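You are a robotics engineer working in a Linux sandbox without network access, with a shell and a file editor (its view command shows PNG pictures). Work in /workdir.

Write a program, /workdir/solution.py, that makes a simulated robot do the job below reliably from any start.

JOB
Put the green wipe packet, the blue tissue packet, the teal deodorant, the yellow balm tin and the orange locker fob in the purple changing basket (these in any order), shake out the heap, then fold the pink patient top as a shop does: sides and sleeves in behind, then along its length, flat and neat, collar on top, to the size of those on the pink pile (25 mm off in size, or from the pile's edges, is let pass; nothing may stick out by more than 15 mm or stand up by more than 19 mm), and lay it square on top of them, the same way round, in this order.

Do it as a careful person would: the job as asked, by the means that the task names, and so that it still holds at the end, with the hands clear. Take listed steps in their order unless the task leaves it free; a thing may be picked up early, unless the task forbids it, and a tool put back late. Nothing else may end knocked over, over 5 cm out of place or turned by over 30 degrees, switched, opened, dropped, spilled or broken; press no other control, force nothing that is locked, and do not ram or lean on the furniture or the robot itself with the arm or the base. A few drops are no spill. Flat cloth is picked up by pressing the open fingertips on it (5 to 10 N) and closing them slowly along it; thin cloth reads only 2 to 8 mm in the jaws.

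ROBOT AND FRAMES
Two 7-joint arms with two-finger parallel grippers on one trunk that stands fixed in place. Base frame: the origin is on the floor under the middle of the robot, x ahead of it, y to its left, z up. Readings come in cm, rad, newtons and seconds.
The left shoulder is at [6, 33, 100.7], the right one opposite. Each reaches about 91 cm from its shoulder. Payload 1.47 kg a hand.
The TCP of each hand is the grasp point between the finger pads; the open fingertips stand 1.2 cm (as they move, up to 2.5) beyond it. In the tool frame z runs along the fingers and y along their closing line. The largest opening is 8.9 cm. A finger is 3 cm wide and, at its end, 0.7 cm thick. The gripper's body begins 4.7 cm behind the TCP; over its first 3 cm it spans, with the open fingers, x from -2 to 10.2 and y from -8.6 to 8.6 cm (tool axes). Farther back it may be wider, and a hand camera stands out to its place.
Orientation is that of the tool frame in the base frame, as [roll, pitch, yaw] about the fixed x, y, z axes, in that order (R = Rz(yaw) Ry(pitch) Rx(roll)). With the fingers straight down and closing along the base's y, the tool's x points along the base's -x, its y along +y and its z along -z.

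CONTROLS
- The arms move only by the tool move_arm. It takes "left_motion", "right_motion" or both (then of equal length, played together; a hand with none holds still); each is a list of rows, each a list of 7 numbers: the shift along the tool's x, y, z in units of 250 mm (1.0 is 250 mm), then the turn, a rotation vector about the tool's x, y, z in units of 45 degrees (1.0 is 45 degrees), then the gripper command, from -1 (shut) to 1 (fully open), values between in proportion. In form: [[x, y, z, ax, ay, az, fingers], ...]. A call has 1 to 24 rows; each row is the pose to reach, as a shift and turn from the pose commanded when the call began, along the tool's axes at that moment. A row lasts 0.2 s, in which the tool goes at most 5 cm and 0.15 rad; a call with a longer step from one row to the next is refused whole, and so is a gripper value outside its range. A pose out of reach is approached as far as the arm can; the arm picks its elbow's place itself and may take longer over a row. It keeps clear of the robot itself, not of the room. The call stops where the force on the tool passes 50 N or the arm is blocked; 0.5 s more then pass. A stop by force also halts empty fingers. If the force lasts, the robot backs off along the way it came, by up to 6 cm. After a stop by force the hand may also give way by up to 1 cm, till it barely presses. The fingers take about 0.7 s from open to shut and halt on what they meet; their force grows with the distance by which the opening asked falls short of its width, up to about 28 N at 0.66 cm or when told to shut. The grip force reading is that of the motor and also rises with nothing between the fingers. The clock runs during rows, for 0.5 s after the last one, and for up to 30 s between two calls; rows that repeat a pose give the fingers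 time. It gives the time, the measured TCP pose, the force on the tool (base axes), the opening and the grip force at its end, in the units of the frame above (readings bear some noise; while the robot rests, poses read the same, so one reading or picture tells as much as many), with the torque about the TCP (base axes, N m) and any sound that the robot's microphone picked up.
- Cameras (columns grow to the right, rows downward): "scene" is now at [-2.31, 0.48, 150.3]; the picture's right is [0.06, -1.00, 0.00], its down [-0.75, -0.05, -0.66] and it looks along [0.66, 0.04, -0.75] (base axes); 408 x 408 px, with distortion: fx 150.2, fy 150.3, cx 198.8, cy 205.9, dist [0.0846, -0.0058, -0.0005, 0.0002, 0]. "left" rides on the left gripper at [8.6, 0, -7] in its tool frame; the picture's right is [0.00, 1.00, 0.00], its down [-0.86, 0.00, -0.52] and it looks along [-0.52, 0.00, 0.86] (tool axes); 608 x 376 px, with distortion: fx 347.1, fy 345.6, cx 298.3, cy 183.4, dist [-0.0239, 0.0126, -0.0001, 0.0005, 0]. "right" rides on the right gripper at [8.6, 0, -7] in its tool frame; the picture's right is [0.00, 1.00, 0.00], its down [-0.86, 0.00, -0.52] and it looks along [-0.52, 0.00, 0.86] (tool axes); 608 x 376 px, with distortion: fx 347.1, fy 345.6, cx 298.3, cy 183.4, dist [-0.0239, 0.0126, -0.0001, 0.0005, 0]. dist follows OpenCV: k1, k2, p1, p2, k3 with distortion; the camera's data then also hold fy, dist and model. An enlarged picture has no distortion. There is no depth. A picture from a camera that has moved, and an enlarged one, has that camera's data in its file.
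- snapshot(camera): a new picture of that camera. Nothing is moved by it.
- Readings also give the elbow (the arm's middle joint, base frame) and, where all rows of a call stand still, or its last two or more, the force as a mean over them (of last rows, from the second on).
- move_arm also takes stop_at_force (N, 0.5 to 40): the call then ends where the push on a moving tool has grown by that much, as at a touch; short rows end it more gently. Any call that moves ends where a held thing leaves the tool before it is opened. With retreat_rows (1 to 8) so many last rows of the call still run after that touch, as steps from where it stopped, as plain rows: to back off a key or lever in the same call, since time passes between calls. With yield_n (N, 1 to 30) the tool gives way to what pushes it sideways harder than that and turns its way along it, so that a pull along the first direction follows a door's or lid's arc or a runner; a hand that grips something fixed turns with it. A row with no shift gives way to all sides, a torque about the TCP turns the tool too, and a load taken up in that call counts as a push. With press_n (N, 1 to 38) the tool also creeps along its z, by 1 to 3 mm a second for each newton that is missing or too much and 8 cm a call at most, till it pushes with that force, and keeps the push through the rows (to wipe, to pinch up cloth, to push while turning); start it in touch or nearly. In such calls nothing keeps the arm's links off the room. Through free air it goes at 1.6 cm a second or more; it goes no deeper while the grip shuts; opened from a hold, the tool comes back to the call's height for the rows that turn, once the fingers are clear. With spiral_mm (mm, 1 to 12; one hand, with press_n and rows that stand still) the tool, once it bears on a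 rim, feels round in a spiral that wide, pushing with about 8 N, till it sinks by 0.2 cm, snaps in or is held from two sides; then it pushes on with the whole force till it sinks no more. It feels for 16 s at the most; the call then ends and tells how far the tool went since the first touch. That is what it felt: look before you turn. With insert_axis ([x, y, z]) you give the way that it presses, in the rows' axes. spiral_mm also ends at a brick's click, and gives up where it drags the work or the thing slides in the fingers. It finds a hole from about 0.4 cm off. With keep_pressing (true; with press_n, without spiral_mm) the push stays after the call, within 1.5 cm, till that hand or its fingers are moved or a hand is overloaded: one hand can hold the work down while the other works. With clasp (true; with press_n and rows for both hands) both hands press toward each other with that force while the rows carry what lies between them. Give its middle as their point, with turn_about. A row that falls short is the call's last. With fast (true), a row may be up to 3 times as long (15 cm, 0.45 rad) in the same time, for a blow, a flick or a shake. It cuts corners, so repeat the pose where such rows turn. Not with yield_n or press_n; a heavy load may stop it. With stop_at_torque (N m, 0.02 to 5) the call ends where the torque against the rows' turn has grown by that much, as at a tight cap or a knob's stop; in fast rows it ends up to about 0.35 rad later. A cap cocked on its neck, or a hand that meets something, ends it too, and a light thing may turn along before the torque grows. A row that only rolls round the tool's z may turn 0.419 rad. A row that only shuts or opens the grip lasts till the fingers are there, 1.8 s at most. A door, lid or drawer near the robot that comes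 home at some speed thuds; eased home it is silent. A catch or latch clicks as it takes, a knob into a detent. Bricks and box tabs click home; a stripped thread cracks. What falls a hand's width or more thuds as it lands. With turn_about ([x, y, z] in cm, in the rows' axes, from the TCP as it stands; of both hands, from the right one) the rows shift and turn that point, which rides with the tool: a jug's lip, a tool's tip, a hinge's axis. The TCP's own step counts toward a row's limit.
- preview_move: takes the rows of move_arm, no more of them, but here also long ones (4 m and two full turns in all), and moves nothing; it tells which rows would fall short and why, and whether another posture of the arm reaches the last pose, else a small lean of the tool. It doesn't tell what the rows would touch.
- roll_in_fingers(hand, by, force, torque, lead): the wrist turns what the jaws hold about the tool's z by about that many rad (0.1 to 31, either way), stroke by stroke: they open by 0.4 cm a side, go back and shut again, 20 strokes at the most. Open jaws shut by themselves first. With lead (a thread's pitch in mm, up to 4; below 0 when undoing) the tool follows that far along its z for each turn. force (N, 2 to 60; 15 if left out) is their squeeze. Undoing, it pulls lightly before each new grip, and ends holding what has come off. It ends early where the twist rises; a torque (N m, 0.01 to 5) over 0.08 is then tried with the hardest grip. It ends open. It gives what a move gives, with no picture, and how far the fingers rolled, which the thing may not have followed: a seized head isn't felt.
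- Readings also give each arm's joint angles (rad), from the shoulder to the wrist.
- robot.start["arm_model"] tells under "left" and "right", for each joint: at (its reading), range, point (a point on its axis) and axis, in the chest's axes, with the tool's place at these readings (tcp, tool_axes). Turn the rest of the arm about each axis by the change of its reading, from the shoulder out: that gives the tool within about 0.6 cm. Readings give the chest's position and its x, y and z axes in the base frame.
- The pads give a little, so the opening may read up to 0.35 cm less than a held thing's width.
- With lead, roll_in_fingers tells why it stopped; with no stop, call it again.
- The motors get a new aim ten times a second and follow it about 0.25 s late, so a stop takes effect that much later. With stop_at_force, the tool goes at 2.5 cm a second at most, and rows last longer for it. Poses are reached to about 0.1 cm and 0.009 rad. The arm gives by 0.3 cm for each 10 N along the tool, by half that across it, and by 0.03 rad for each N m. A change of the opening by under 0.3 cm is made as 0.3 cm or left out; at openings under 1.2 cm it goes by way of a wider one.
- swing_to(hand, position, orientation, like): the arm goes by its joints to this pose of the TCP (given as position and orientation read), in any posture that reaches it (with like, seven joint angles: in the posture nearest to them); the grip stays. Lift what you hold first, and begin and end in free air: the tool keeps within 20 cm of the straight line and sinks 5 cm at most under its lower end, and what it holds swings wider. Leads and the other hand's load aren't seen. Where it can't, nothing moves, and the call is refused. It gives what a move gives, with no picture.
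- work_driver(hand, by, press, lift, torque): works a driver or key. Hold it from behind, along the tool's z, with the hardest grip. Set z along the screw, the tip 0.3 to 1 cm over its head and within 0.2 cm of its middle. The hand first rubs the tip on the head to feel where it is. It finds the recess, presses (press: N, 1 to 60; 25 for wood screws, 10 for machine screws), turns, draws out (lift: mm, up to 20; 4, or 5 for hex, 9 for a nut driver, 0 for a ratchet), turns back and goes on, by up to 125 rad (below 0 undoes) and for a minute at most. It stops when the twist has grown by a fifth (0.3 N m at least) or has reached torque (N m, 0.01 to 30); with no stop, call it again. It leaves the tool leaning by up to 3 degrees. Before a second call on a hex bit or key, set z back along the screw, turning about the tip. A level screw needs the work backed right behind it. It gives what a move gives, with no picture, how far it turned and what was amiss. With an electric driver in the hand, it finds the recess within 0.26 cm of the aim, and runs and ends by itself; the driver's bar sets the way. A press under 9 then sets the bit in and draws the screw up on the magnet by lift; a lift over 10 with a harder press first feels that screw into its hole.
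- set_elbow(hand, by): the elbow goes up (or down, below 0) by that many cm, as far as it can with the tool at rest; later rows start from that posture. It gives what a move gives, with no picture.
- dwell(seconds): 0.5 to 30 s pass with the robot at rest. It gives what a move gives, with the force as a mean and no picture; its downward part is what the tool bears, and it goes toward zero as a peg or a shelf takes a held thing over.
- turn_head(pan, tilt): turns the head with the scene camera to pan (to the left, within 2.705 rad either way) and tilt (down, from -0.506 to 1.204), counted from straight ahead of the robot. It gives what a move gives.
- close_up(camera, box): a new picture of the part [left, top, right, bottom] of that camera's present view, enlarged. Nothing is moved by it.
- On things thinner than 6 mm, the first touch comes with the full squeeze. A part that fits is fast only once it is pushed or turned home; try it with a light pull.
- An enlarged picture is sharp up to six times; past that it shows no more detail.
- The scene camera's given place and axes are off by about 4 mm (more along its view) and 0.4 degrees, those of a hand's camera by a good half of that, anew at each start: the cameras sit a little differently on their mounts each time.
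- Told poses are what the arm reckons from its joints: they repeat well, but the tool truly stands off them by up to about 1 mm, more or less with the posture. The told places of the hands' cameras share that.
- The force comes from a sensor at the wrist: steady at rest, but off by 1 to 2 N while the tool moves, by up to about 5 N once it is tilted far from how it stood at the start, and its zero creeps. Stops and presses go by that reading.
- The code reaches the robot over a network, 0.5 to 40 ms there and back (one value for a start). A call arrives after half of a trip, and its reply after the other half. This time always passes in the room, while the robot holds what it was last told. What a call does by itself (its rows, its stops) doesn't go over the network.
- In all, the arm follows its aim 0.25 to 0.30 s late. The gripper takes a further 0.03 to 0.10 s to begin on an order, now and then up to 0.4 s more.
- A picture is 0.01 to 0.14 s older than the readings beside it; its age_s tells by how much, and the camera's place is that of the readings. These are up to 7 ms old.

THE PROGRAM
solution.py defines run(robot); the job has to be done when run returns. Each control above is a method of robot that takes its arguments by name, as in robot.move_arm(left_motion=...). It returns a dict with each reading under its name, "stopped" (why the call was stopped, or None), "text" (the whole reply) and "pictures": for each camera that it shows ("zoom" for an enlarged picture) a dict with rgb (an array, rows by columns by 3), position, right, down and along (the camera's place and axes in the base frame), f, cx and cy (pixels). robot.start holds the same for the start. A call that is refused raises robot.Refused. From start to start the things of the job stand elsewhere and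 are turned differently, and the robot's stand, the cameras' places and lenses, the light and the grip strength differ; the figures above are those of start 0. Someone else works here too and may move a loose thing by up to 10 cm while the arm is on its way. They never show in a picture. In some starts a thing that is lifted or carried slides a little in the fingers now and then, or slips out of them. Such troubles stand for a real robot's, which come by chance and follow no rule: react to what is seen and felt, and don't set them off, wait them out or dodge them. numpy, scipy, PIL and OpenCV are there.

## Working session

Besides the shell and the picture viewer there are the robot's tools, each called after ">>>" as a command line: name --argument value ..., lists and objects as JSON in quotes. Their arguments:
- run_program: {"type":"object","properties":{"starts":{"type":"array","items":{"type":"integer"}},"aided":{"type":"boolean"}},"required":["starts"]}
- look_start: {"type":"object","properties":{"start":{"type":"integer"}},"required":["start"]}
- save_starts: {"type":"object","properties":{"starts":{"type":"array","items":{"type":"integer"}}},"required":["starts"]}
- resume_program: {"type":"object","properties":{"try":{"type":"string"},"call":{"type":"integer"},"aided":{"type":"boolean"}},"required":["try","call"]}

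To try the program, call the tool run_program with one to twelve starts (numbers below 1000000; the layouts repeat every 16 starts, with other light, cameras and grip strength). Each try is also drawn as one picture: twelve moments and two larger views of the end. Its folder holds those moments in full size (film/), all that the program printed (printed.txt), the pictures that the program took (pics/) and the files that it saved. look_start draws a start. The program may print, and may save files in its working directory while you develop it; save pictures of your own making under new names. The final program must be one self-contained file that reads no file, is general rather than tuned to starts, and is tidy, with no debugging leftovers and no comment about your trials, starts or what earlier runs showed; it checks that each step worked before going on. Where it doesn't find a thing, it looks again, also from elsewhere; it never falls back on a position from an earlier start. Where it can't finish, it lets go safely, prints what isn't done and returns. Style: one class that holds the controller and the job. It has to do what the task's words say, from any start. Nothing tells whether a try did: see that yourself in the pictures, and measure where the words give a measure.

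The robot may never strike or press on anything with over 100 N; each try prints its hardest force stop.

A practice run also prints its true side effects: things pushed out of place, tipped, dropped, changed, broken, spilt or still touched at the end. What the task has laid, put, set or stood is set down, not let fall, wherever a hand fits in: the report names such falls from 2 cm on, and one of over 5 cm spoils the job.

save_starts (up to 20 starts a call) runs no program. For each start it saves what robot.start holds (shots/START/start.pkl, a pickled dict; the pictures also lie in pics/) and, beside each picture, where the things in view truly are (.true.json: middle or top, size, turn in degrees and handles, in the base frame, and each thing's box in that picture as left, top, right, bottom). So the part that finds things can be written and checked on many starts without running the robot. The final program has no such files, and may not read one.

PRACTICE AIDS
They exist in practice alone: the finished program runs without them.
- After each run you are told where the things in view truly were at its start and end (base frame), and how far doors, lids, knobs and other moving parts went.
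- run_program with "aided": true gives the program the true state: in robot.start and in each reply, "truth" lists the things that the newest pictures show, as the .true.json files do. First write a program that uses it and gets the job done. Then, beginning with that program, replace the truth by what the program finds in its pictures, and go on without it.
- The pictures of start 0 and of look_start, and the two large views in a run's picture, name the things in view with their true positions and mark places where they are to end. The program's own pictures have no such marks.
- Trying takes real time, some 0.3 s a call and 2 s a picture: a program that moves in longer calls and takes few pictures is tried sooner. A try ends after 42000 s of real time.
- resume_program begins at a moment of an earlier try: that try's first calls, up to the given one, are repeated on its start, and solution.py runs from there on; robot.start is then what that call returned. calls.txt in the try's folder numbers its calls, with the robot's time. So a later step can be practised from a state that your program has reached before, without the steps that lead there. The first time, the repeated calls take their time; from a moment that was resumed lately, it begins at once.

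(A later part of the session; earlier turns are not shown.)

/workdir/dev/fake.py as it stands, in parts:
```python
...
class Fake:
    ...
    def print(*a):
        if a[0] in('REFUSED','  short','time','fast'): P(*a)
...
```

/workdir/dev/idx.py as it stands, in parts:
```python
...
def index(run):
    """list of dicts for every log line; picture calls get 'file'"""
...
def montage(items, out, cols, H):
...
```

View /tmp/t.png

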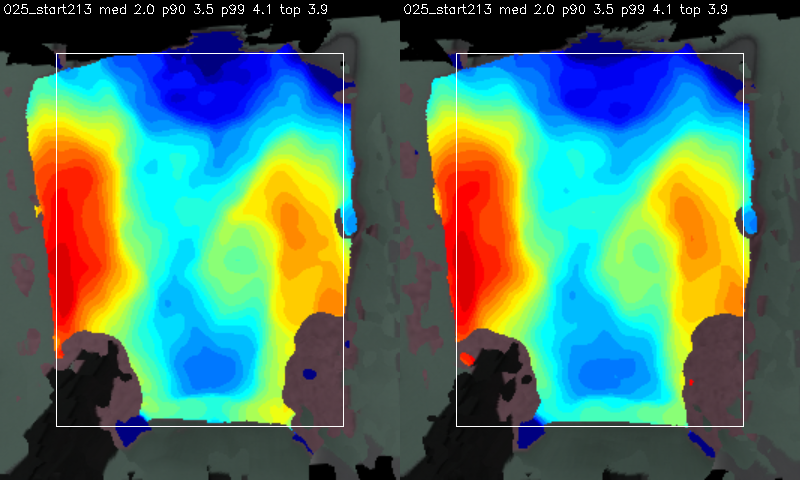

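```bash
cd /workdir; python3 - <<'E'
import sys; sys.path.insert(0,'dev')
from idx import *
np.set_printoptions(precision=1,suppress=True,linewidth=200)
import cv2
ims=[]
for run,lo,hi in (('020_start213',177,190),('024_start213',16,30),('025_start213',15,29)):
    print(run)
    for d in index('runs/'+run):
        if 'n' in d and lo<=d['n']<=hi and 'truth' in d and 'l' in d and 'r' in d:
            m=(d['l']+d['r'])/2; a=d['l']-d['r']; a[2]=0; a/=np.linalg.norm(a); f=np.array([a[1],-a[0],0]); R=np.c_[f,a,[0,0,1]]
            T=d['truth']; print(d['n'],'half',round(np.linalg.norm(d['l']-d['r'])/2,1),' '.join(str((np.array(q)-m)@R) for q in T['own_corners']+[T['neck']]))
for f in ('020_start213/pics/222_zoom.png','024_start213/pics/222_zoom.png','024_start213/pics/225_zoom.png'):
    ims.append((('runs/'+f),f[:3]))
ds=[d for d in index('runs/025_start213') if 'file' in d and d['n'] in (21,24,26)]
ims+=[(d['file'],'025') for d in ds]
montage(ims,'/tmp/m.png',3,660); print(cv2.imread(ims[0][0]).shape)
E
```

```text
020_start213
179 half 11.4 [-24.5  -1.5   0.9] [-29.9 -10.    0.9] [20.8  2.8 -1.8] [24.9 -3.6 -3.5] [35.3 -1.2 -3.4]
180 half 11.4 [-23.4  -0.9   1.2] [-27.9  -9.9   1.2] [18.5  2.4 -1.5] [22.7 -4.2 -3.2] [33.  -1.9 -3. ]
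181 half 11.3 [-23.5  -1.5   0.4] [-27.9 -10.5   0.4] [18.3  2.4 -2.3] [22.6 -4.1 -4. ] [32.9 -1.7 -3.9]
182 half 11.4 [ -2.3  11.2 -31.4] [  0.9 -11.3 -33.1] [ -1.4  -2.9 -25.6] [ -1.8   9.5 -32.3] [  3.8  -2.9 -36.7]
183 half 11.4 [  0.1  12.9 -31.8] [  1.9 -10.6 -32.5] [ -0.7  -2.1 -25. ] [  0.3  10.9 -32.2] [  3.   -2.7 -36.3]
186 half 11.5 [ 16.2  14.5 -12.1] [ 16.2 -11.3 -11.3] [ 14.5  -0.3 -10. ] [ 18.8  13.9 -11.4] [ 15.5  -2.5 -11.3]
188 half 11.8 [27.  14.9 -4.4] [ 28.1 -11.2  -3.1] [23.4 -0.6 -0.6] [29.2 14.6 -3.2] [27.5 -1.9 -3.2]
190 half 13.2 [ 31.1  14.3 -11.1] [ 33.1 -11.8  -9.7] [28.2 -1.2 -7.4] [33.3 14.1 -9.8] [32.2 -2.5 -9.8]
024_start213
18 half 8.0 [-24.8  -0.5   1. ] [-30.3  -9.8   1. ] [19.9  4.7 -2. ] [24.5 -0.6 -3.5] [35.3  0.1 -3.3]
19 half 7.9 [-23.3   0.1   1.3] [-27.7  -9.5   1.6] [16.9  4.2 -1.6] [21.9 -1.1 -3.1] [32.6 -0.3 -3. ]
20 half 7.9 [-23.4  -0.2   0.5] [-27.7  -9.9   0.8] [16.8  4.4 -2.4] [21.7 -0.8 -3.9] [32.4 -0.  -3.8]
21 half 8.0 [  0.5   4.8 -29.7] [  0.3 -10.4 -32.8] [  2.   -1.6 -24.4] [  1.7   2.  -28.6] [  4.1  -1.7 -35.8]
23 half 8.1 [  1.6   4.8 -29.9] [  1.2 -10.4 -33.2] [  2.9  -2.4 -24.3] [  2.5   3.4 -29.1] [  4.1  -1.2 -35.8]
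26 half 8.1 [ 14.3   4.7 -17. ] [ 14.  -13.4 -16.7] [  9.6  -1.7 -18.2] [ 14.3   2.5 -18.2] [ 23.   -1.5 -18.5]
28 half 8.4 [25.5  5.6 -1.7] [ 26.2 -12.3  -1.4] [21.2 -1.  -2.8] [25.5  3.4 -2.9] [34.6 -0.1 -3.2]
30 half 10.2 [29.9  5.5 -8.2] [ 31.4 -12.4  -7.8] [25.9 -1.4 -9.2] [30.   3.3 -9.3] [39.2  0.4 -9.6]
025_start213
17 half 10.0 [-24.7  -0.3   0.8] [-30.   -9.7   0.9] [19.9  4.5 -2. ] [24.5 -0.7 -3.6] [35.3 -0.2 -3.5]
18 half 9.9 [-22.5   0.7   1.2] [-26.9  -9.1   1.3] [17.1  4.2 -1.7] [21.8 -1.2 -3.2] [32.5 -0.8 -3. ]
19 half 9.9 [-22.4   0.3   0.5] [-26.8  -9.6   0.6] [17.1  4.2 -2.4] [21.8 -1.2 -3.9] [32.5 -0.7 -3.8]
20 half 10.0 [ -0.6   7.9 -29.9] [  0.1 -12.3 -32.8] [  0.6  -0.8 -24.4] [  0.    3.3 -28.9] [  3.1  -1.  -35.8]
22 half 10.0 [  1.1   8.3 -30.4] [ -0.5 -13.9 -32.5] [  0.5  -1.3 -24.7] [  1.9   4.4 -29.9] [  3.8  -1.  -36. ]
25 half 10.1 [ 17.1   8.1 -18. ] [ 14.1 -16.9 -22.5] [ 10.6  -0.6 -17.8] [ 17.    3.1 -18.3] [ 25.1  -2.1 -20.2]
27 half 10.2 [27.9  8.8 -2.7] [ 25.7 -16.6  -7.1] [21.8 -0.3 -2.6] [28.4  3.6 -2.7] [35.9 -0.9 -3. ]
29 half 11.0 [32.5  6.8 -8.8] [ 31.  -18.8 -13.2] [26.7 -2.5 -8.7] [33.   1.5 -8.9] [40.6 -2.8 -9.2]
(408, 408, 3)
```

View /tmp/m.png

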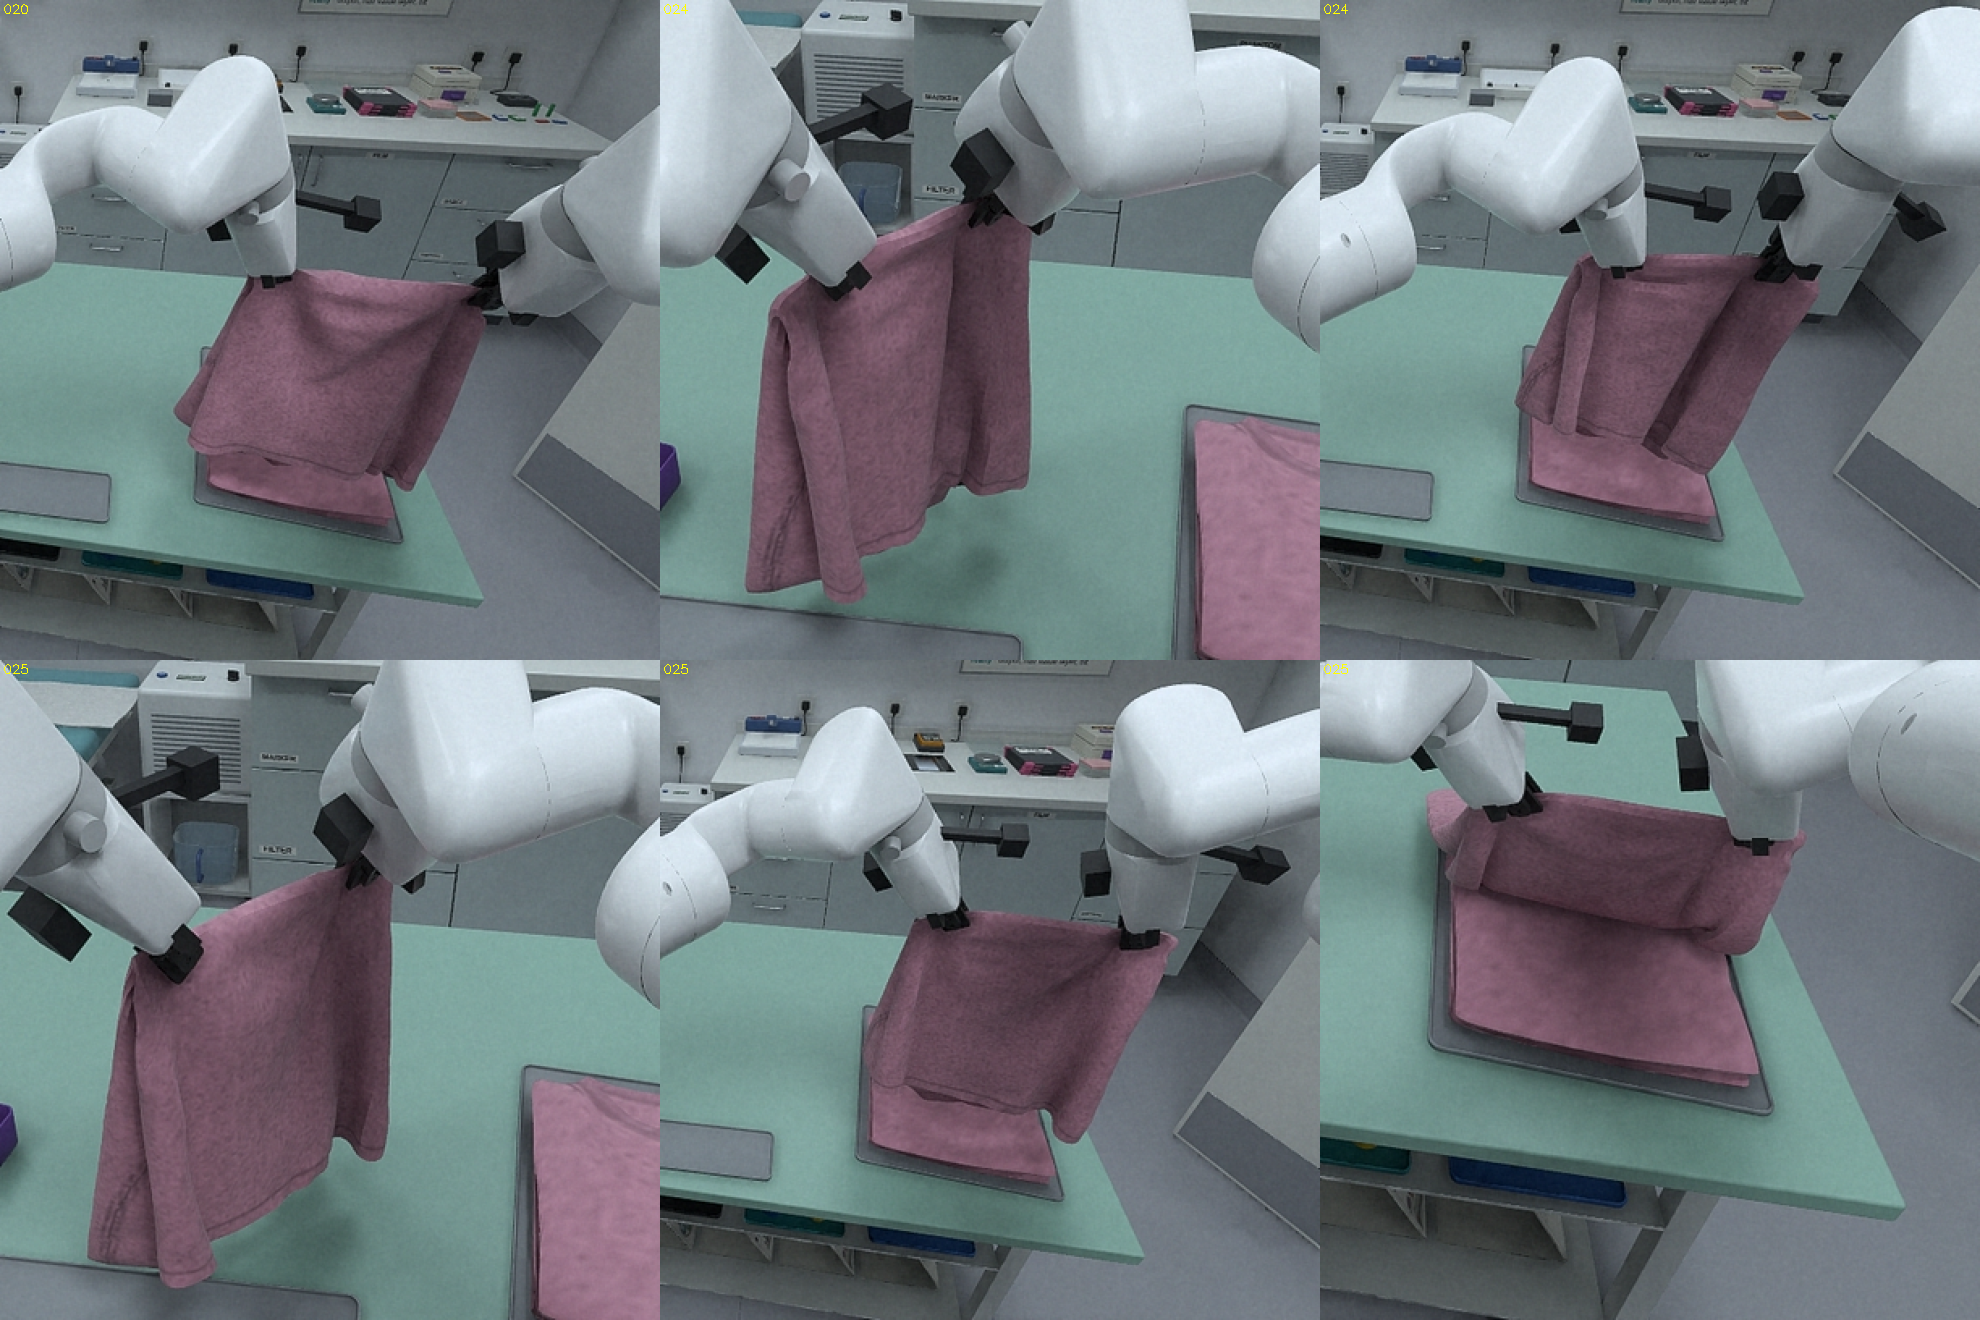

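```bash
cd /workdir; ls; ls src dev; wc -l src/*; cat src/constants.txt; cat src/p0*
```

```text
__pycache__
dev
pics
runs
shots
solution.py
src
start0
dev:
_state.py
all.py
base.py
build.py
chain.py
cloth1.py
cls.py
col.py
dbg.py
dry.py
e1.py
e2.py
e3.py
e4.py
e5.py
e6.py
fake.py
g1.py
ghost.py
holds.py
idx.py
kin.py
last.sh
lay.py
lib0.py
mk.sh
mkstate.py
mont.py
necks.py
off.py
optfling.py
optfling2.py
optswing.py
optswing2.py
prev.py
r1.py
seq.py
src016
src020
stage.py
stereo.py
tips.py
tipv.py
top.py
util.py
views.py
x1.py
x2.py
x3.py

src:
constants.txt
p0.py
p1.py
p2.py
p3.py
p4.py
p5.py
   10 src/constants.txt
  193 src/p0.py
  185 src/p1.py
   93 src/p2.py
  227 src/p3.py
  184 src/p4.py
   18 src/p5.py
  910 total
LENGTH, WIDTH = 36.0, 27.6  # of a folded top
SHOULDERS = (0, 4, 7.5, 8.8, 12, 19), (0, 0.25, 1.05, -0.5, -1.7, -4.9)  # their outline, outward from the neck's middle
FINGER = 2.5  # how far the shut fingertips stand beyond the grasp point
CLOSING = [6, 6, 5.25, 4.5, 3.75, 3, 2.25, 1.5, 0]  # the openings, row by row, that gather flat cloth
AHEAD, LEFT = np.array([1.0, 0.0]), np.array([0.0, 1.0])
# Rows of (x, z) that throw the top out ahead by its hem, and of (distance past the pile's near edge, height over
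# the pile) that swing it out over the pile once it is folded.
FLING = [(62, 139), (74, 139), (62, 138), (53, 137), (52, 137), (53, 139), (65, 134), (76, 128), (75, 139), (80, 130),
         (83, 117), (81, 104), (72, 96), (63, 86)]
SWING = [(4, 39), (-2, 39), (-15, 39), (-14, 39), (-2, 39), (11, 37), (17, 37), (16, 26), (13, 17)]
"""Tidies five toiletries into a basket, shakes out a top, folds it and lays it on its pile.

Lengths are in cm, in the robot's base frame.
"""
import cv2
import numpy as np
from scipy.optimize import least_squares
from scipy.spatial.transform import Rotation

TABLE, TRAY, PILE_TOP = 74.0, 74.4, 78.3
UP = np.array([0.0, 0.0, 1.0])
SIDE = {"left": 1, "right": -1}
OTHER = {"left": "right", "right": "left"}
SHOULDER = {"left": np.array([6.0, 33.0, 100.7]), "right": np.array([6.0, -33.0, 100.7])}
WRIST = np.array([7.6, 0.0, 24.7])  # from the wrist to the grasp point, in the axes of an unrolled tool
PARK = {"left": (42, 58, 108), "right": (42, -52, 108)}
REACH = 87.0
WIDE = 8.9

# Colours: ranges of log(red / green) and log(blue / green), counted from those of the table.
COLOURS = {
    "teal": ((-3, -0.17), (-0.05, 0.33)),
    "green": ((-3, -0.15), (-3, -0.15)),
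    "blue": ((-3, 0.1), (0.27, 3)),
    "yellow": ((0.1, 0.48), (-3, -0.35)),
    "orange": ((0.52, 3), (-3, -0.17)),
    "purple": ((0.25, 3), (0.48, 3)),
    "pink": ((0.33, 3), (-0.05, 0.42)),
}

# Name: its place in the basket, and the ways it can lie. Each gives the length (0 for an upright cylinder), width,
# foot and top of the coloured part, and the height at which to grip.
ITEMS = {
    "teal deodorant": ((-4.0, 5.8), [(0, 3.0, 0, 1.9, 5.1), (3.8, 3.0, 0.8, 2.2, 2.85)]),
    "green wipe packet": ((2.9, -4.4), [(7.0, 4.2, 0, 2.0, 2.75), (7.0, 2.0, 0, 4.2, 3.5)]),
    "blue tissue packet": ((2.9, 4.4), [(6.9, 4.45, 0, 2.2, 2.75), (6.9, 2.2, 0, 4.5, 3.5)]),
    "yellow balm tin": ((-4.0, -5.4), [(0, 3.6, 1.3, 2.2, 2.85)]),
    "orange locker fob": ((-4.0, -0.2), [(4.4, 2.95, 0.3, 1.4, 2.85), (4.4, 1.6, 0.3, 2.8, 3.0)]),
}
#CONSTANTS


class Job:
    def __init__(self, robot):
        self.robot = robot
        self.reply = robot.start
        self.aim = {hand: self.pose(hand) for hand in SIDE}
        self.jaws = {hand: WIDE for hand in SIDE}
        self.table_tint = {}
        self.head_error = np.eye(3)
        self.scene = self.pile = self.basket = None
        self.fold = {}

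    # ---- Moving

    def pose(self, hand):
        turn = Rotation.from_euler("xyz", self.reply[hand + "_orientation"]).as_matrix()
        return np.array(self.reply[hand + "_position"], float), turn

    def place(self, hand):
        return self.aim[hand][0]

    def opening(self, hand):
        return self.reply[hand + "_opening"]

    def force(self, hand):
        return np.array(self.reply[hand + "_contact_force"], float)

    @staticmethod
    def way(heading):
        return np.array([np.cos(np.radians(heading)), np.sin(np.radians(heading)), 0.0])

    @staticmethod
    def tool(heading, lean):
        """Fingers down, leaning toward the heading and closing across it (degrees)."""
        return Rotation.from_euler("ZYZ", [heading, 180 - lean, 180], degrees=True).as_matrix()

    @staticmethod
    def bearing(hand, point):
        x, y = np.asarray(point[:2]) - SHOULDER[hand][:2]
        return np.degrees(np.arctan2(y, x))

    @staticmethod
    def wrist_distance(hand, point, turn):
        x, y, z = turn.T @ (point - SHOULDER[hand])
        return np.hypot(np.hypot(x, y) - WRIST[0], z - WRIST[2])

    @staticmethod
    def lean(hand, point, least=0.0, limit=62.0):
        """How far the tool must lean away from its shoulder for the wrist to stay within the limit."""
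        leans = np.radians(np.arange(least, 111))
        offset = np.asarray(point, float) - SHOULDER[hand]
        spans = np.hypot(np.hypot(*offset[:2]) - WRIST[0] * np.cos(leans) - WRIST[2] * np.sin(leans),
                         offset[2] - WRIST[0] * np.sin(leans) + WRIST[2] * np.cos(leans))
        return np.degrees(leans[np.argmin(np.maximum(spans, limit))])

    def outward(self, hand, point, least=0.0, limit=62.0, ridge=None):
        """The tool leaning just enough to reach the point; with ridge, its pads lie along that compass direction."""
        turn = self.tool(self.bearing(hand, point), self.lean(hand, point, least, limit))
        if ridge is None:
            return turn
        across = np.cross(turn[:, 2], self.way(ridge))
        across /= np.linalg.norm(across)
        return np.c_[np.cross(across, turn[:, 2]), across, turn[:, 2]]

    def play(self, paths, **options):
        """Plays rows of (position, orientation, opening) for one hand or both; tells if they all ran."""
        count = max(map(len, paths.values()))
        paths = {hand: rows + rows[-1:] * (count - len(rows)) for hand, rows in paths.items()}
        for first in range(0, count, 24):
            motions = {}
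            for hand, rows in paths.items():
                origin, axes = self.aim[hand]
                motions[hand + "_motion"] = [
                    [*axes.T @ (point - origin) / 25, *Rotation.from_matrix(axes.T @ turn).as_rotvec() / (np.pi / 4),
                     float(np.clip(2 * jaws / WIDE - 1, -1, 1))] for point, turn, jaws in rows[first:first + 24]]
            self.reply = self.robot.move_arm(**motions, **options)
            there = not self.reply["stopped"]
            for hand, rows in paths.items():
                point, turn, self.jaws[hand] = rows[first:first + 24][-1]
                got = self.pose(hand)
                miss = max(np.linalg.norm(got[0] - point), 15 * Rotation.from_matrix(turn.T @ got[1]).magnitude())
                self.aim[hand] = got if self.reply["stopped"] or "press_n" in options else (point, turn)
                if miss > 1.5:
                    self.aim[hand], there = got, False
            if not there:
                return False
        return True

    def go(self, *legs, step=4.8, rest=0, **options):
        """Moves through legs, each {hand: (position, orientation or None, opening if it changes)}."""
        hands = {hand for leg in legs for hand in leg}
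        paths = {hand: [(*self.aim[hand], self.jaws[hand])] for hand in hands}
        for leg in legs:
            moves = {}
            for hand in hands:
                start, axes, jaws = paths[hand][-1]
                point, turn, jaws = (*leg.get(hand, (start, None)), jaws)[:3]
                swing = np.zeros(3) if turn is None else Rotation.from_matrix(axes.T @ turn).as_rotvec()
                moves[hand] = start, np.array(point, float) - start, axes, swing, jaws
            need = max(max(np.linalg.norm(m[1]) / step, np.linalg.norm(m[3]) * 33 / max(step, 4.8)) for m in moves.values())
            count = max(1, int(np.ceil(need)))
            for hand, (start, shift, axes, swing, jaws) in moves.items():
                paths[hand] += [(start + shift * part, axes @ Rotation.from_rotvec(swing * part).as_matrix(), jaws)
                                for part in np.arange(1, count + 1) / count]
        if step > 4.9:
            options["fast"] = True
        return self.play({hand: rows[1:] + rows[-1:] * rest for hand, rows in paths.items()}, **options)

    def at(self, hand, point, *jaws, **style):
        """A leg that takes one hand to the point, or as near to it as the arm reaches."""
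        offset = np.array(point, float) - SHOULDER[hand]
        offset[:2] *= min(np.sqrt(REACH ** 2 - offset[2] ** 2) / np.hypot(*offset[:2]), 1)
        point = SHOULDER[hand] + offset
        return {hand: (point, self.outward(hand, point, **style), *jaws)}

    def shifted(self, shift, *hands):
        """A leg that shifts the hands without turning them."""
        return {hand: (self.place(hand) + shift, None) for hand in hands}

    def parked(self, *hands):
        return {hand: self.at(hand, PARK[hand], WIDE, least=20)[hand] for hand in hands}

    def grip(self, **openings):
        return self.play({hand: [(*self.aim[hand], jaws)] for hand, jaws in openings.items()})

    def swing(self, hand, point, turn):
        """Takes a hand to the pose by its joints, so that the elbow ends on top."""
        bearing = self.bearing(hand, point)
        roll = Rotation.from_matrix(self.tool(bearing, np.degrees(np.arccos(-turn[2, 2]))).T @ turn).as_rotvec()[2]
        like = [-SIDE[hand] * np.radians(bearing), -0.3, 0, 2.2, 0, 0.8, roll]
        angles = Rotation.from_matrix(turn).as_euler("xyz")
        self.reply = self.robot.swing_to(hand=hand, position=point.tolist(), orientation=angles.tolist(), like=like)
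        self.aim[hand] = self.pose(hand)

    def straighten(self, *hands, beyond=0.8):
        """Brings elbows that have drifted aside back on top, where the arms reach farthest and move most freely."""
        for hand in hands:
            if abs(self.reply[hand + "_joint angles"][2]) > beyond:
                try:
                    if self.holds(hand):
                        self.reply = self.robot.set_elbow(hand=hand, by=20)
                    else:
                        self.swing(hand, *self.aim[hand])
                except self.robot.Refused:
                    print('refused to straighten', hand)  #D
                    continue

    def get_ready(self):
        for hand in SIDE:
            self.swing(hand, *self.parked(hand)[hand][:2])
        self.reply = self.robot.turn_head(pan=0.15, tilt=0.6)
        self.scene = self.snapshot("scene")
```

```bash
cd /workdir; cat src/p1*; cat src/p2*
```

```text
    # ---- Seeing

    @staticmethod
    def project(picture, points):
        offset = np.asarray(points, float) - picture["position"]
        depth = np.maximum(offset @ picture["along"], 1e-3)
        x, y = np.clip(offset @ picture["right"] / depth, -3, 3), np.clip(offset @ picture["down"] / depth, -3, 3)
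        k1, k2, p1, p2, k3 = picture["dist"]
        r2 = np.minimum(x * x + y * y, 5)
        scale = 1 + k1 * r2 + k2 * r2 ** 2 + k3 * r2 ** 3
        x, y = x * scale + 2 * p1 * x * y + p2 * (r2 + 2 * x * x), y * scale + p1 * (r2 + 2 * y * y) + 2 * p2 * x * y
        return np.stack([picture["f"] * x + picture["cx"], picture["fy"] * y + picture["cy"]], -1)

    @staticmethod
    def shadow(picture, points, height):
        """Where the lines of sight through the points meet the given height."""
        offset = np.asarray(points, float) - picture["position"]
        return (picture["position"] + offset * (height - picture["position"][2]) / np.minimum(offset[..., 2:], -1e-3))[..., :2]

    def develop(self, raw, camera):
        picture = {key: np.array(raw[key], float) for key in ("position", "right", "down", "along", "f", "cx", "cy")}
        picture.update(camera=camera, fy=raw.get("fy") or raw["f"], dist=np.zeros(5) if raw.get("dist") is None else raw["dist"])
        if camera == "scene":
            for axis in ("right", "down", "along"):
                picture[axis] = self.head_error @ picture[axis]
        level = np.log(cv2.GaussianBlur(np.asarray(raw["rgb"], np.float32), (0, 0), 0.8) + 4)
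        picture["tint"] = np.dstack([level[..., 0] - level[..., 1], level[..., 2] - level[..., 1], level[..., 1]])
        if camera not in self.table_tint:
            self.table_tint[camera] = 0
            tint = self.sample(picture, self.level_grid((50, 125), (-40, 65), TABLE, 1.0)).reshape(-1, 3)
            tint = tint[tint[:, 2] > 4.2]
            greenest = np.median(tint[tint[:, 0] < np.percentile(tint[:, 0], 35)], 0)
            self.table_tint[camera] = np.median(tint[abs(tint - greenest)[:, :2].max(1) < 0.08], 0)
        return picture

    def snapshot(self, camera):
        return self.develop(self.robot.snapshot(camera=camera)["pictures"][camera], camera)

    def zoom(self, points):
        """An enlarged picture from the head that takes in the points."""
        pixels = self.project(self.scene, np.reshape(points, (-1, 3)))
        size = self.scene["tint"].shape[0]
        half = min(np.ptp(pixels, axis=0).max() / 2 + 2, size / 2)
        middle = np.clip((pixels.min(0) + pixels.max(0)) / 2, half, size - half)
        box = [int(value) for value in (*middle - half, *middle + half)]
        return self.develop(self.robot.close_up(camera="scene", box=box)["pictures"]["zoom"], "scene")

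    def sample(self, picture, points):
        """Redness, blueness and brightness at the points, each counted from the table's own."""
        pixels = self.project(picture, points).astype(np.float32)
        tint = cv2.remap(picture["tint"], pixels, None, cv2.INTER_LINEAR, borderValue=(np.nan,) * 3)
        return tint - self.table_tint[picture["camera"]]

    def shows(self, picture, grid, colour):
        """Where the picture shows the colour at the grid's points."""
        tint = self.sample(picture, grid)
        mask = tint[..., 2] > -1.9
        for channel, (low, high) in enumerate(COLOURS[colour]):
            mask &= (tint[..., channel] > low) & (tint[..., channel] < high)
        return cv2.morphologyEx(mask.astype(np.uint8), cv2.MORPH_OPEN, np.ones((3, 3), np.uint8)) > 0

    @staticmethod
    def level_grid(xs, ys, height, pitch):
        x, y = np.meshgrid(np.arange(*xs, pitch), np.arange(*ys, pitch), indexing="ij")
        return np.dstack([x, y, np.full_like(x, height)])

    @staticmethod
    def patches(mask, least=1, bridge=1):
        """The connected parts of a mask, the largest first; gaps of up to bridge cells don't part them."""
        grown = cv2.dilate(mask.astype(np.uint8), np.ones((bridge, bridge), np.uint8))
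        labels = cv2.connectedComponents(grown)[1] * mask
        areas = np.bincount(labels.ravel())[1:]
        return [labels == label + 1 for label in np.argsort(-areas)[:6] if areas[label] >= least]

    @staticmethod
    def turned(angle):
        return np.array([[np.cos(angle), -np.sin(angle)], [np.sin(angle), np.cos(angle)]])

    @staticmethod
    def rim(length, width, height, rounding=0.0):
        """Points round a level rectangle with rounded corners; without a length, round a circle."""
        length, rounding = (length, rounding) if length else (width, width / 2)
        angles = (np.arange(24) + 0.5) * np.pi / 12
        ways = np.c_[np.cos(angles), np.sin(angles)]
        return np.c_[np.sign(ways) * [length / 2 - rounding, width / 2 - rounding] + ways * rounding, np.full(24, height)]

    def fit_solid(self, picture, spots, solid):
        """The place, turn and misfit of a solid whose outline, cast on the table, goes round the spots."""
        angles = np.arange(72) * np.pi / 36
        ways = np.array([np.cos(angles), np.sin(angles)])
        hull = cv2.convexHull(spots[:, :2].astype(np.float32))[:, 0]
        seen = (hull @ ways).max(0)

        def misfit(pose):
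            points = np.c_[solid[:, :2] @ self.turned(pose[2]).T + pose[:2], solid[:, 2]]
            return (self.shadow(picture, points, TABLE) @ ways).max(0) - seen

        fits = [least_squares(misfit, [*hull.mean(0), angle], loss="soft_l1", f_scale=0.15, max_nfev=25) for angle in (-0.7, 0.02, 0.7, 1.5)]
        best = min(fits, key=lambda fit: fit.cost)
        return best.x[:2], (best.x[2] + np.pi / 2) % np.pi - np.pi / 2, np.abs(best.fun).mean()

    def find(self, picture, colour, solids, region, pitch):
        """The best match in the region for one of the solids: (place, turn, misfit, which solid), or None."""
        grid = self.level_grid(*region, TABLE, pitch)
        least = min(np.prod(np.ptp(solid[:, :2], axis=0)) for solid in solids) / 6 / pitch ** 2
        fits = [(*self.fit_solid(picture, grid[patch], solid), which)
                for patch in self.patches(self.shows(picture, grid, colour), least, bridge=7)[:3]
                for which, solid in enumerate(solids)]
        return min(fits, key=lambda fit: fit[2] * (1 + fit[3]), default=None)

    def find_basket(self, picture):
        solid = np.vstack([self.rim(15, 20, TABLE + 5, 1.0), self.rim(13.4, 18.4, TABLE, 1.0)])
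        return self.find(picture, "purple", [solid], ((44, 105), (20, 92)), 0.2)

    def find_pile(self, picture):
        solid = np.vstack([self.rim(LENGTH - 3.2, WIDTH, height, 0.8) - (1.4, 0, 0) for height in (PILE_TOP - 0.4, TRAY + 1)]
                          + [(LENGTH / 2 - 0.3, side * 7.5, PILE_TOP - 0.4) for side in (-1, 1)])
        return self.find(picture, "pink", [solid], ((44, 112), (-62, 12)), 0.2)

    def find_item(self, picture, name):
        solids = [np.vstack([self.rim(length, width, TRAY + height, 0.2) for height in (foot, top)])
                  for length, width, foot, top, _ in ITEMS[name][1]]
        if "deodorant" in name:  # upright, its cap hides the half that is turned away
            solids[0] = solids[0][solids[0][:, 0] > 0]
        return self.find(picture, name.split()[0], solids, ((45, 100), (-20, 80)), 0.15)

    def within(self, spots, thing, length, width):
        """Which spots lie in a rectangle of that size round the thing."""
        local = abs((spots - thing[0]) @ self.turned(thing[1]))
        return (local[..., 0] < length / 2) & (local[..., 1] < width / 2)

    def cloth(self, picture, grid):
        """Where the picture shows the top at the grid's points, leaving out what lines up with the pile."""
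        mask = self.shows(picture, grid, "pink")
        for height in (TRAY + 0.5, PILE_TOP):
            mask &= ~self.within(self.shadow(picture, grid, height), self.pile, LENGTH + 4, WIDTH + 4)
        found = self.patches(mask, 200)
        if not found:
            raise RuntimeError("the top is not where it should be")
        return found[0]

    def spread(self, xs, ys, picture=None, pitch=0.25):
        """The spots in that part of the table which the top covers, as the picture or else the head shows them."""
        grid = self.level_grid(xs, ys, TABLE + 0.6, pitch)
        return grid[self.cloth(picture or self.zoom(grid[::10, ::10]), grid)][:, :2]

    @staticmethod
    def edge(spots, origin, way):
        """Where a line from the origin along the way leaves the cloth."""
        offset = spots - origin
        reach = (offset @ way)[abs(offset @ [-way[1], way[0]]) < 1.0]
        if len(reach) < 50:
            raise RuntimeError("the top's edge is not where it should be")
        return origin + way * np.percentile(reach, 99.5)

    def find_neck(self, spots, guess, heading, half):
        """The middle of the neck's edge, the top's turn and the misfit, from the outline that far to either side."""
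        offsets, best = np.arange(-100, 101) * 0.3, (None, None, np.inf)
        for angle in np.radians(heading + np.arange(-21, 22, 3)):
            along, across = ((spots - guess) @ self.turned(angle)).T
            outline = np.full(len(offsets), -50.0)
            np.maximum.at(outline, np.clip(np.round(across / 0.3).astype(int) + 100, 0, 200), along)
            for middle in offsets[abs(offsets) < 9]:
                near = abs(offsets - middle) < half
                rest = outline[near] - np.interp(abs(offsets[near] - middle), *SHOULDERS)
                misfit = np.minimum(abs(rest - np.median(rest)), 2).mean()
                if misfit < best[2]:
                    best = guess + self.turned(angle) @ (np.median(rest), middle), angle, misfit
        return best

    def neckline(self, picture, neck, height):
        """How plainly the seam of the front's deep neckline shows below the neck, from 0 to 1."""
        local = self.level_grid((-17, 2), (-12, 12), height, 0.2)
        grid = np.dstack([local[..., :2] @ self.turned(neck[1]).T + neck[0], local[..., 2]])
        inside = cv2.erode(self.shows(picture, grid, "pink").astype(np.float32), np.ones((3, 3)))
        light = np.nan_to_num(self.sample(picture, grid)[..., 2]) * inside
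        near, wide = (cv2.GaussianBlur(light, (0, 0), blur) / (cv2.GaussianBlur(inside, (0, 0), blur) + 1e-3) for blur in (1, 4))
        dark = cv2.GaussianBlur(np.clip(wide - near, -0.03, 0.03) * inside, (0, 0), 1) / 0.03
        across, scores = np.linspace(-7.4, 7.4, 61), []
        for angle in np.radians([-6, -3, 0, 3, 6]):
            for depth in (0.8, 0.9, 1.0, 1.1, 1.2):
                arc = np.c_[depth * (0.075 * across ** 2 + 0.0004 * across ** 4), across] @ self.turned(angle).T
                rows, columns = np.round(arc / 0.2).astype(int).T
                scores += [dark[rows + low, columns + middle].mean() for low in range(25, 54) for middle in range(50, 71)]
        return max(scores)
    def look_down(self, hand, spot, height, jaws=WIDE):
        """A picture from the hand's camera, held nearly straight over the spot."""
        way = np.radians(self.bearing(hand, spot))
        self.go(self.at(hand, (spot[0] - 5 * np.cos(way), spot[1] - 5 * np.sin(way), height), jaws, least=27))
        return self.snapshot(hand)

    def locate(self, hand, finder, guesses, height, misfit):
        """Looks down on one guess after another, and again on a poor match, until the finder is sure."""
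        for guess in guesses:
            for _ in range(2):
                found = finder(self.look_down(hand, guess, height))
                print('locate', guess, found)  #D
                if found is None:
                    break
                if found[2] < misfit:
                    return found
                guess = found[0]
        return None

    def survey(self):
        """Finds the pile and the basket with the hands' cameras, and trues the head's camera up on them."""
        self.head_error = np.eye(3)
        seen = [self.find_pile(self.zoom(self.level_grid((46, 101), (-52, 4), TABLE, 9))),
                self.find_basket(self.zoom(self.level_grid((46, 86), (34, 80), TABLE, 13)))]
        self.pile = self.locate("right", self.find_pile, [(seen[0] or [(72, -25)])[0], (72, -15), (72, -35)], 120, 0.9)
        self.go(self.parked("right"))
        self.basket = self.locate("left", self.find_basket, [(seen[1] or [(64, 55)])[0], (64, 45), (64, 65)], 100, 0.6)
        if self.pile is None or self.basket is None:
            raise LookupError("the pile or the basket is not to be seen")
        if all(seen):
            sights = [[np.append(found[0], TABLE + 3) - self.scene["position"] for found in pair]
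                      for pair in ((self.pile, self.basket), seen)]
            error = Rotation.align_vectors(*sights)[0]
            print('head', seen, np.degrees(error.as_rotvec()).round(2).tolist())  #D
            if error.magnitude() < 0.03:
                self.head_error = error.as_matrix()

    # ---- The toiletries

    def pick(self, name, found):
        """Takes the item, looking again on the way down; gives its width and its height in the hand, or None."""
        for above in (11.5, 5.0):
            spot, angle, _, which = found
            length, width, _, _, height = ITEMS[name][1][which]
            turn = self.tool(np.degrees(angle) if length else 0, 8)
            self.go({"left": ((*spot, TRAY + height + above), turn, WIDE if above > 6 else width + 1.7)})
            again = self.find_item(self.snapshot("left"), name)
            print('pick', name, found, again)  #D
            if again is None or np.linalg.norm(again[0] - spot) > (2.5 if above > 6 else 1.0):
                self.go(self.shifted((13 - above) * UP, "left"))
                return None
            if above > 6:
                found = again
        down = self.go({"left": ((*spot, TRAY + height), turn)}, stop_at_force=8)
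        if down:
            self.grip(left=width - 0.45)
        if down and abs(self.opening("left") - width) < 0.41:
            return width, height
        self.grip(left=width + 1.7)
        self.go(self.shifted(12 * UP, "left"))
        return None

    def set_down(self, name, width, height):
        """Carries the held item over the basket and lowers it to the floor of its slot."""
        def over_slot(lift):
            slot = self.basket[0] + self.turned(self.basket[1]) @ ITEMS[name][0]
            return {"left": ((*slot, TRAY + height + lift), self.tool(np.degrees(self.basket[1]), 8))}

        if not self.go(self.shifted(8 * UP, "left"), over_slot(8)):
            return False
        return self.go(over_slot(1.5)) and self.lower(over_slot(-0.6), width)

    def lower(self, leg, width):
        self.go(leg, stop_at_force=3)
        held = self.opening("left") > width - 0.41
        self.grip(left=width + 0.9)
        return held

    def stow(self, name):
        for _ in range(6):
            found = self.locate("left", lambda picture: self.find_item(picture, name),
                                [(65, 24), (58, 42), (58, 2), (74, 22), (70, 50)], 101, 0.7)
            if found is None:
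                return False
            held = self.pick(name, found)
            if held is None:
                continue
            done = self.set_down(name, *held)
            self.go({"left": ((*self.place("left")[:2], 89), None)})
            if done:
                return True
        return False
```

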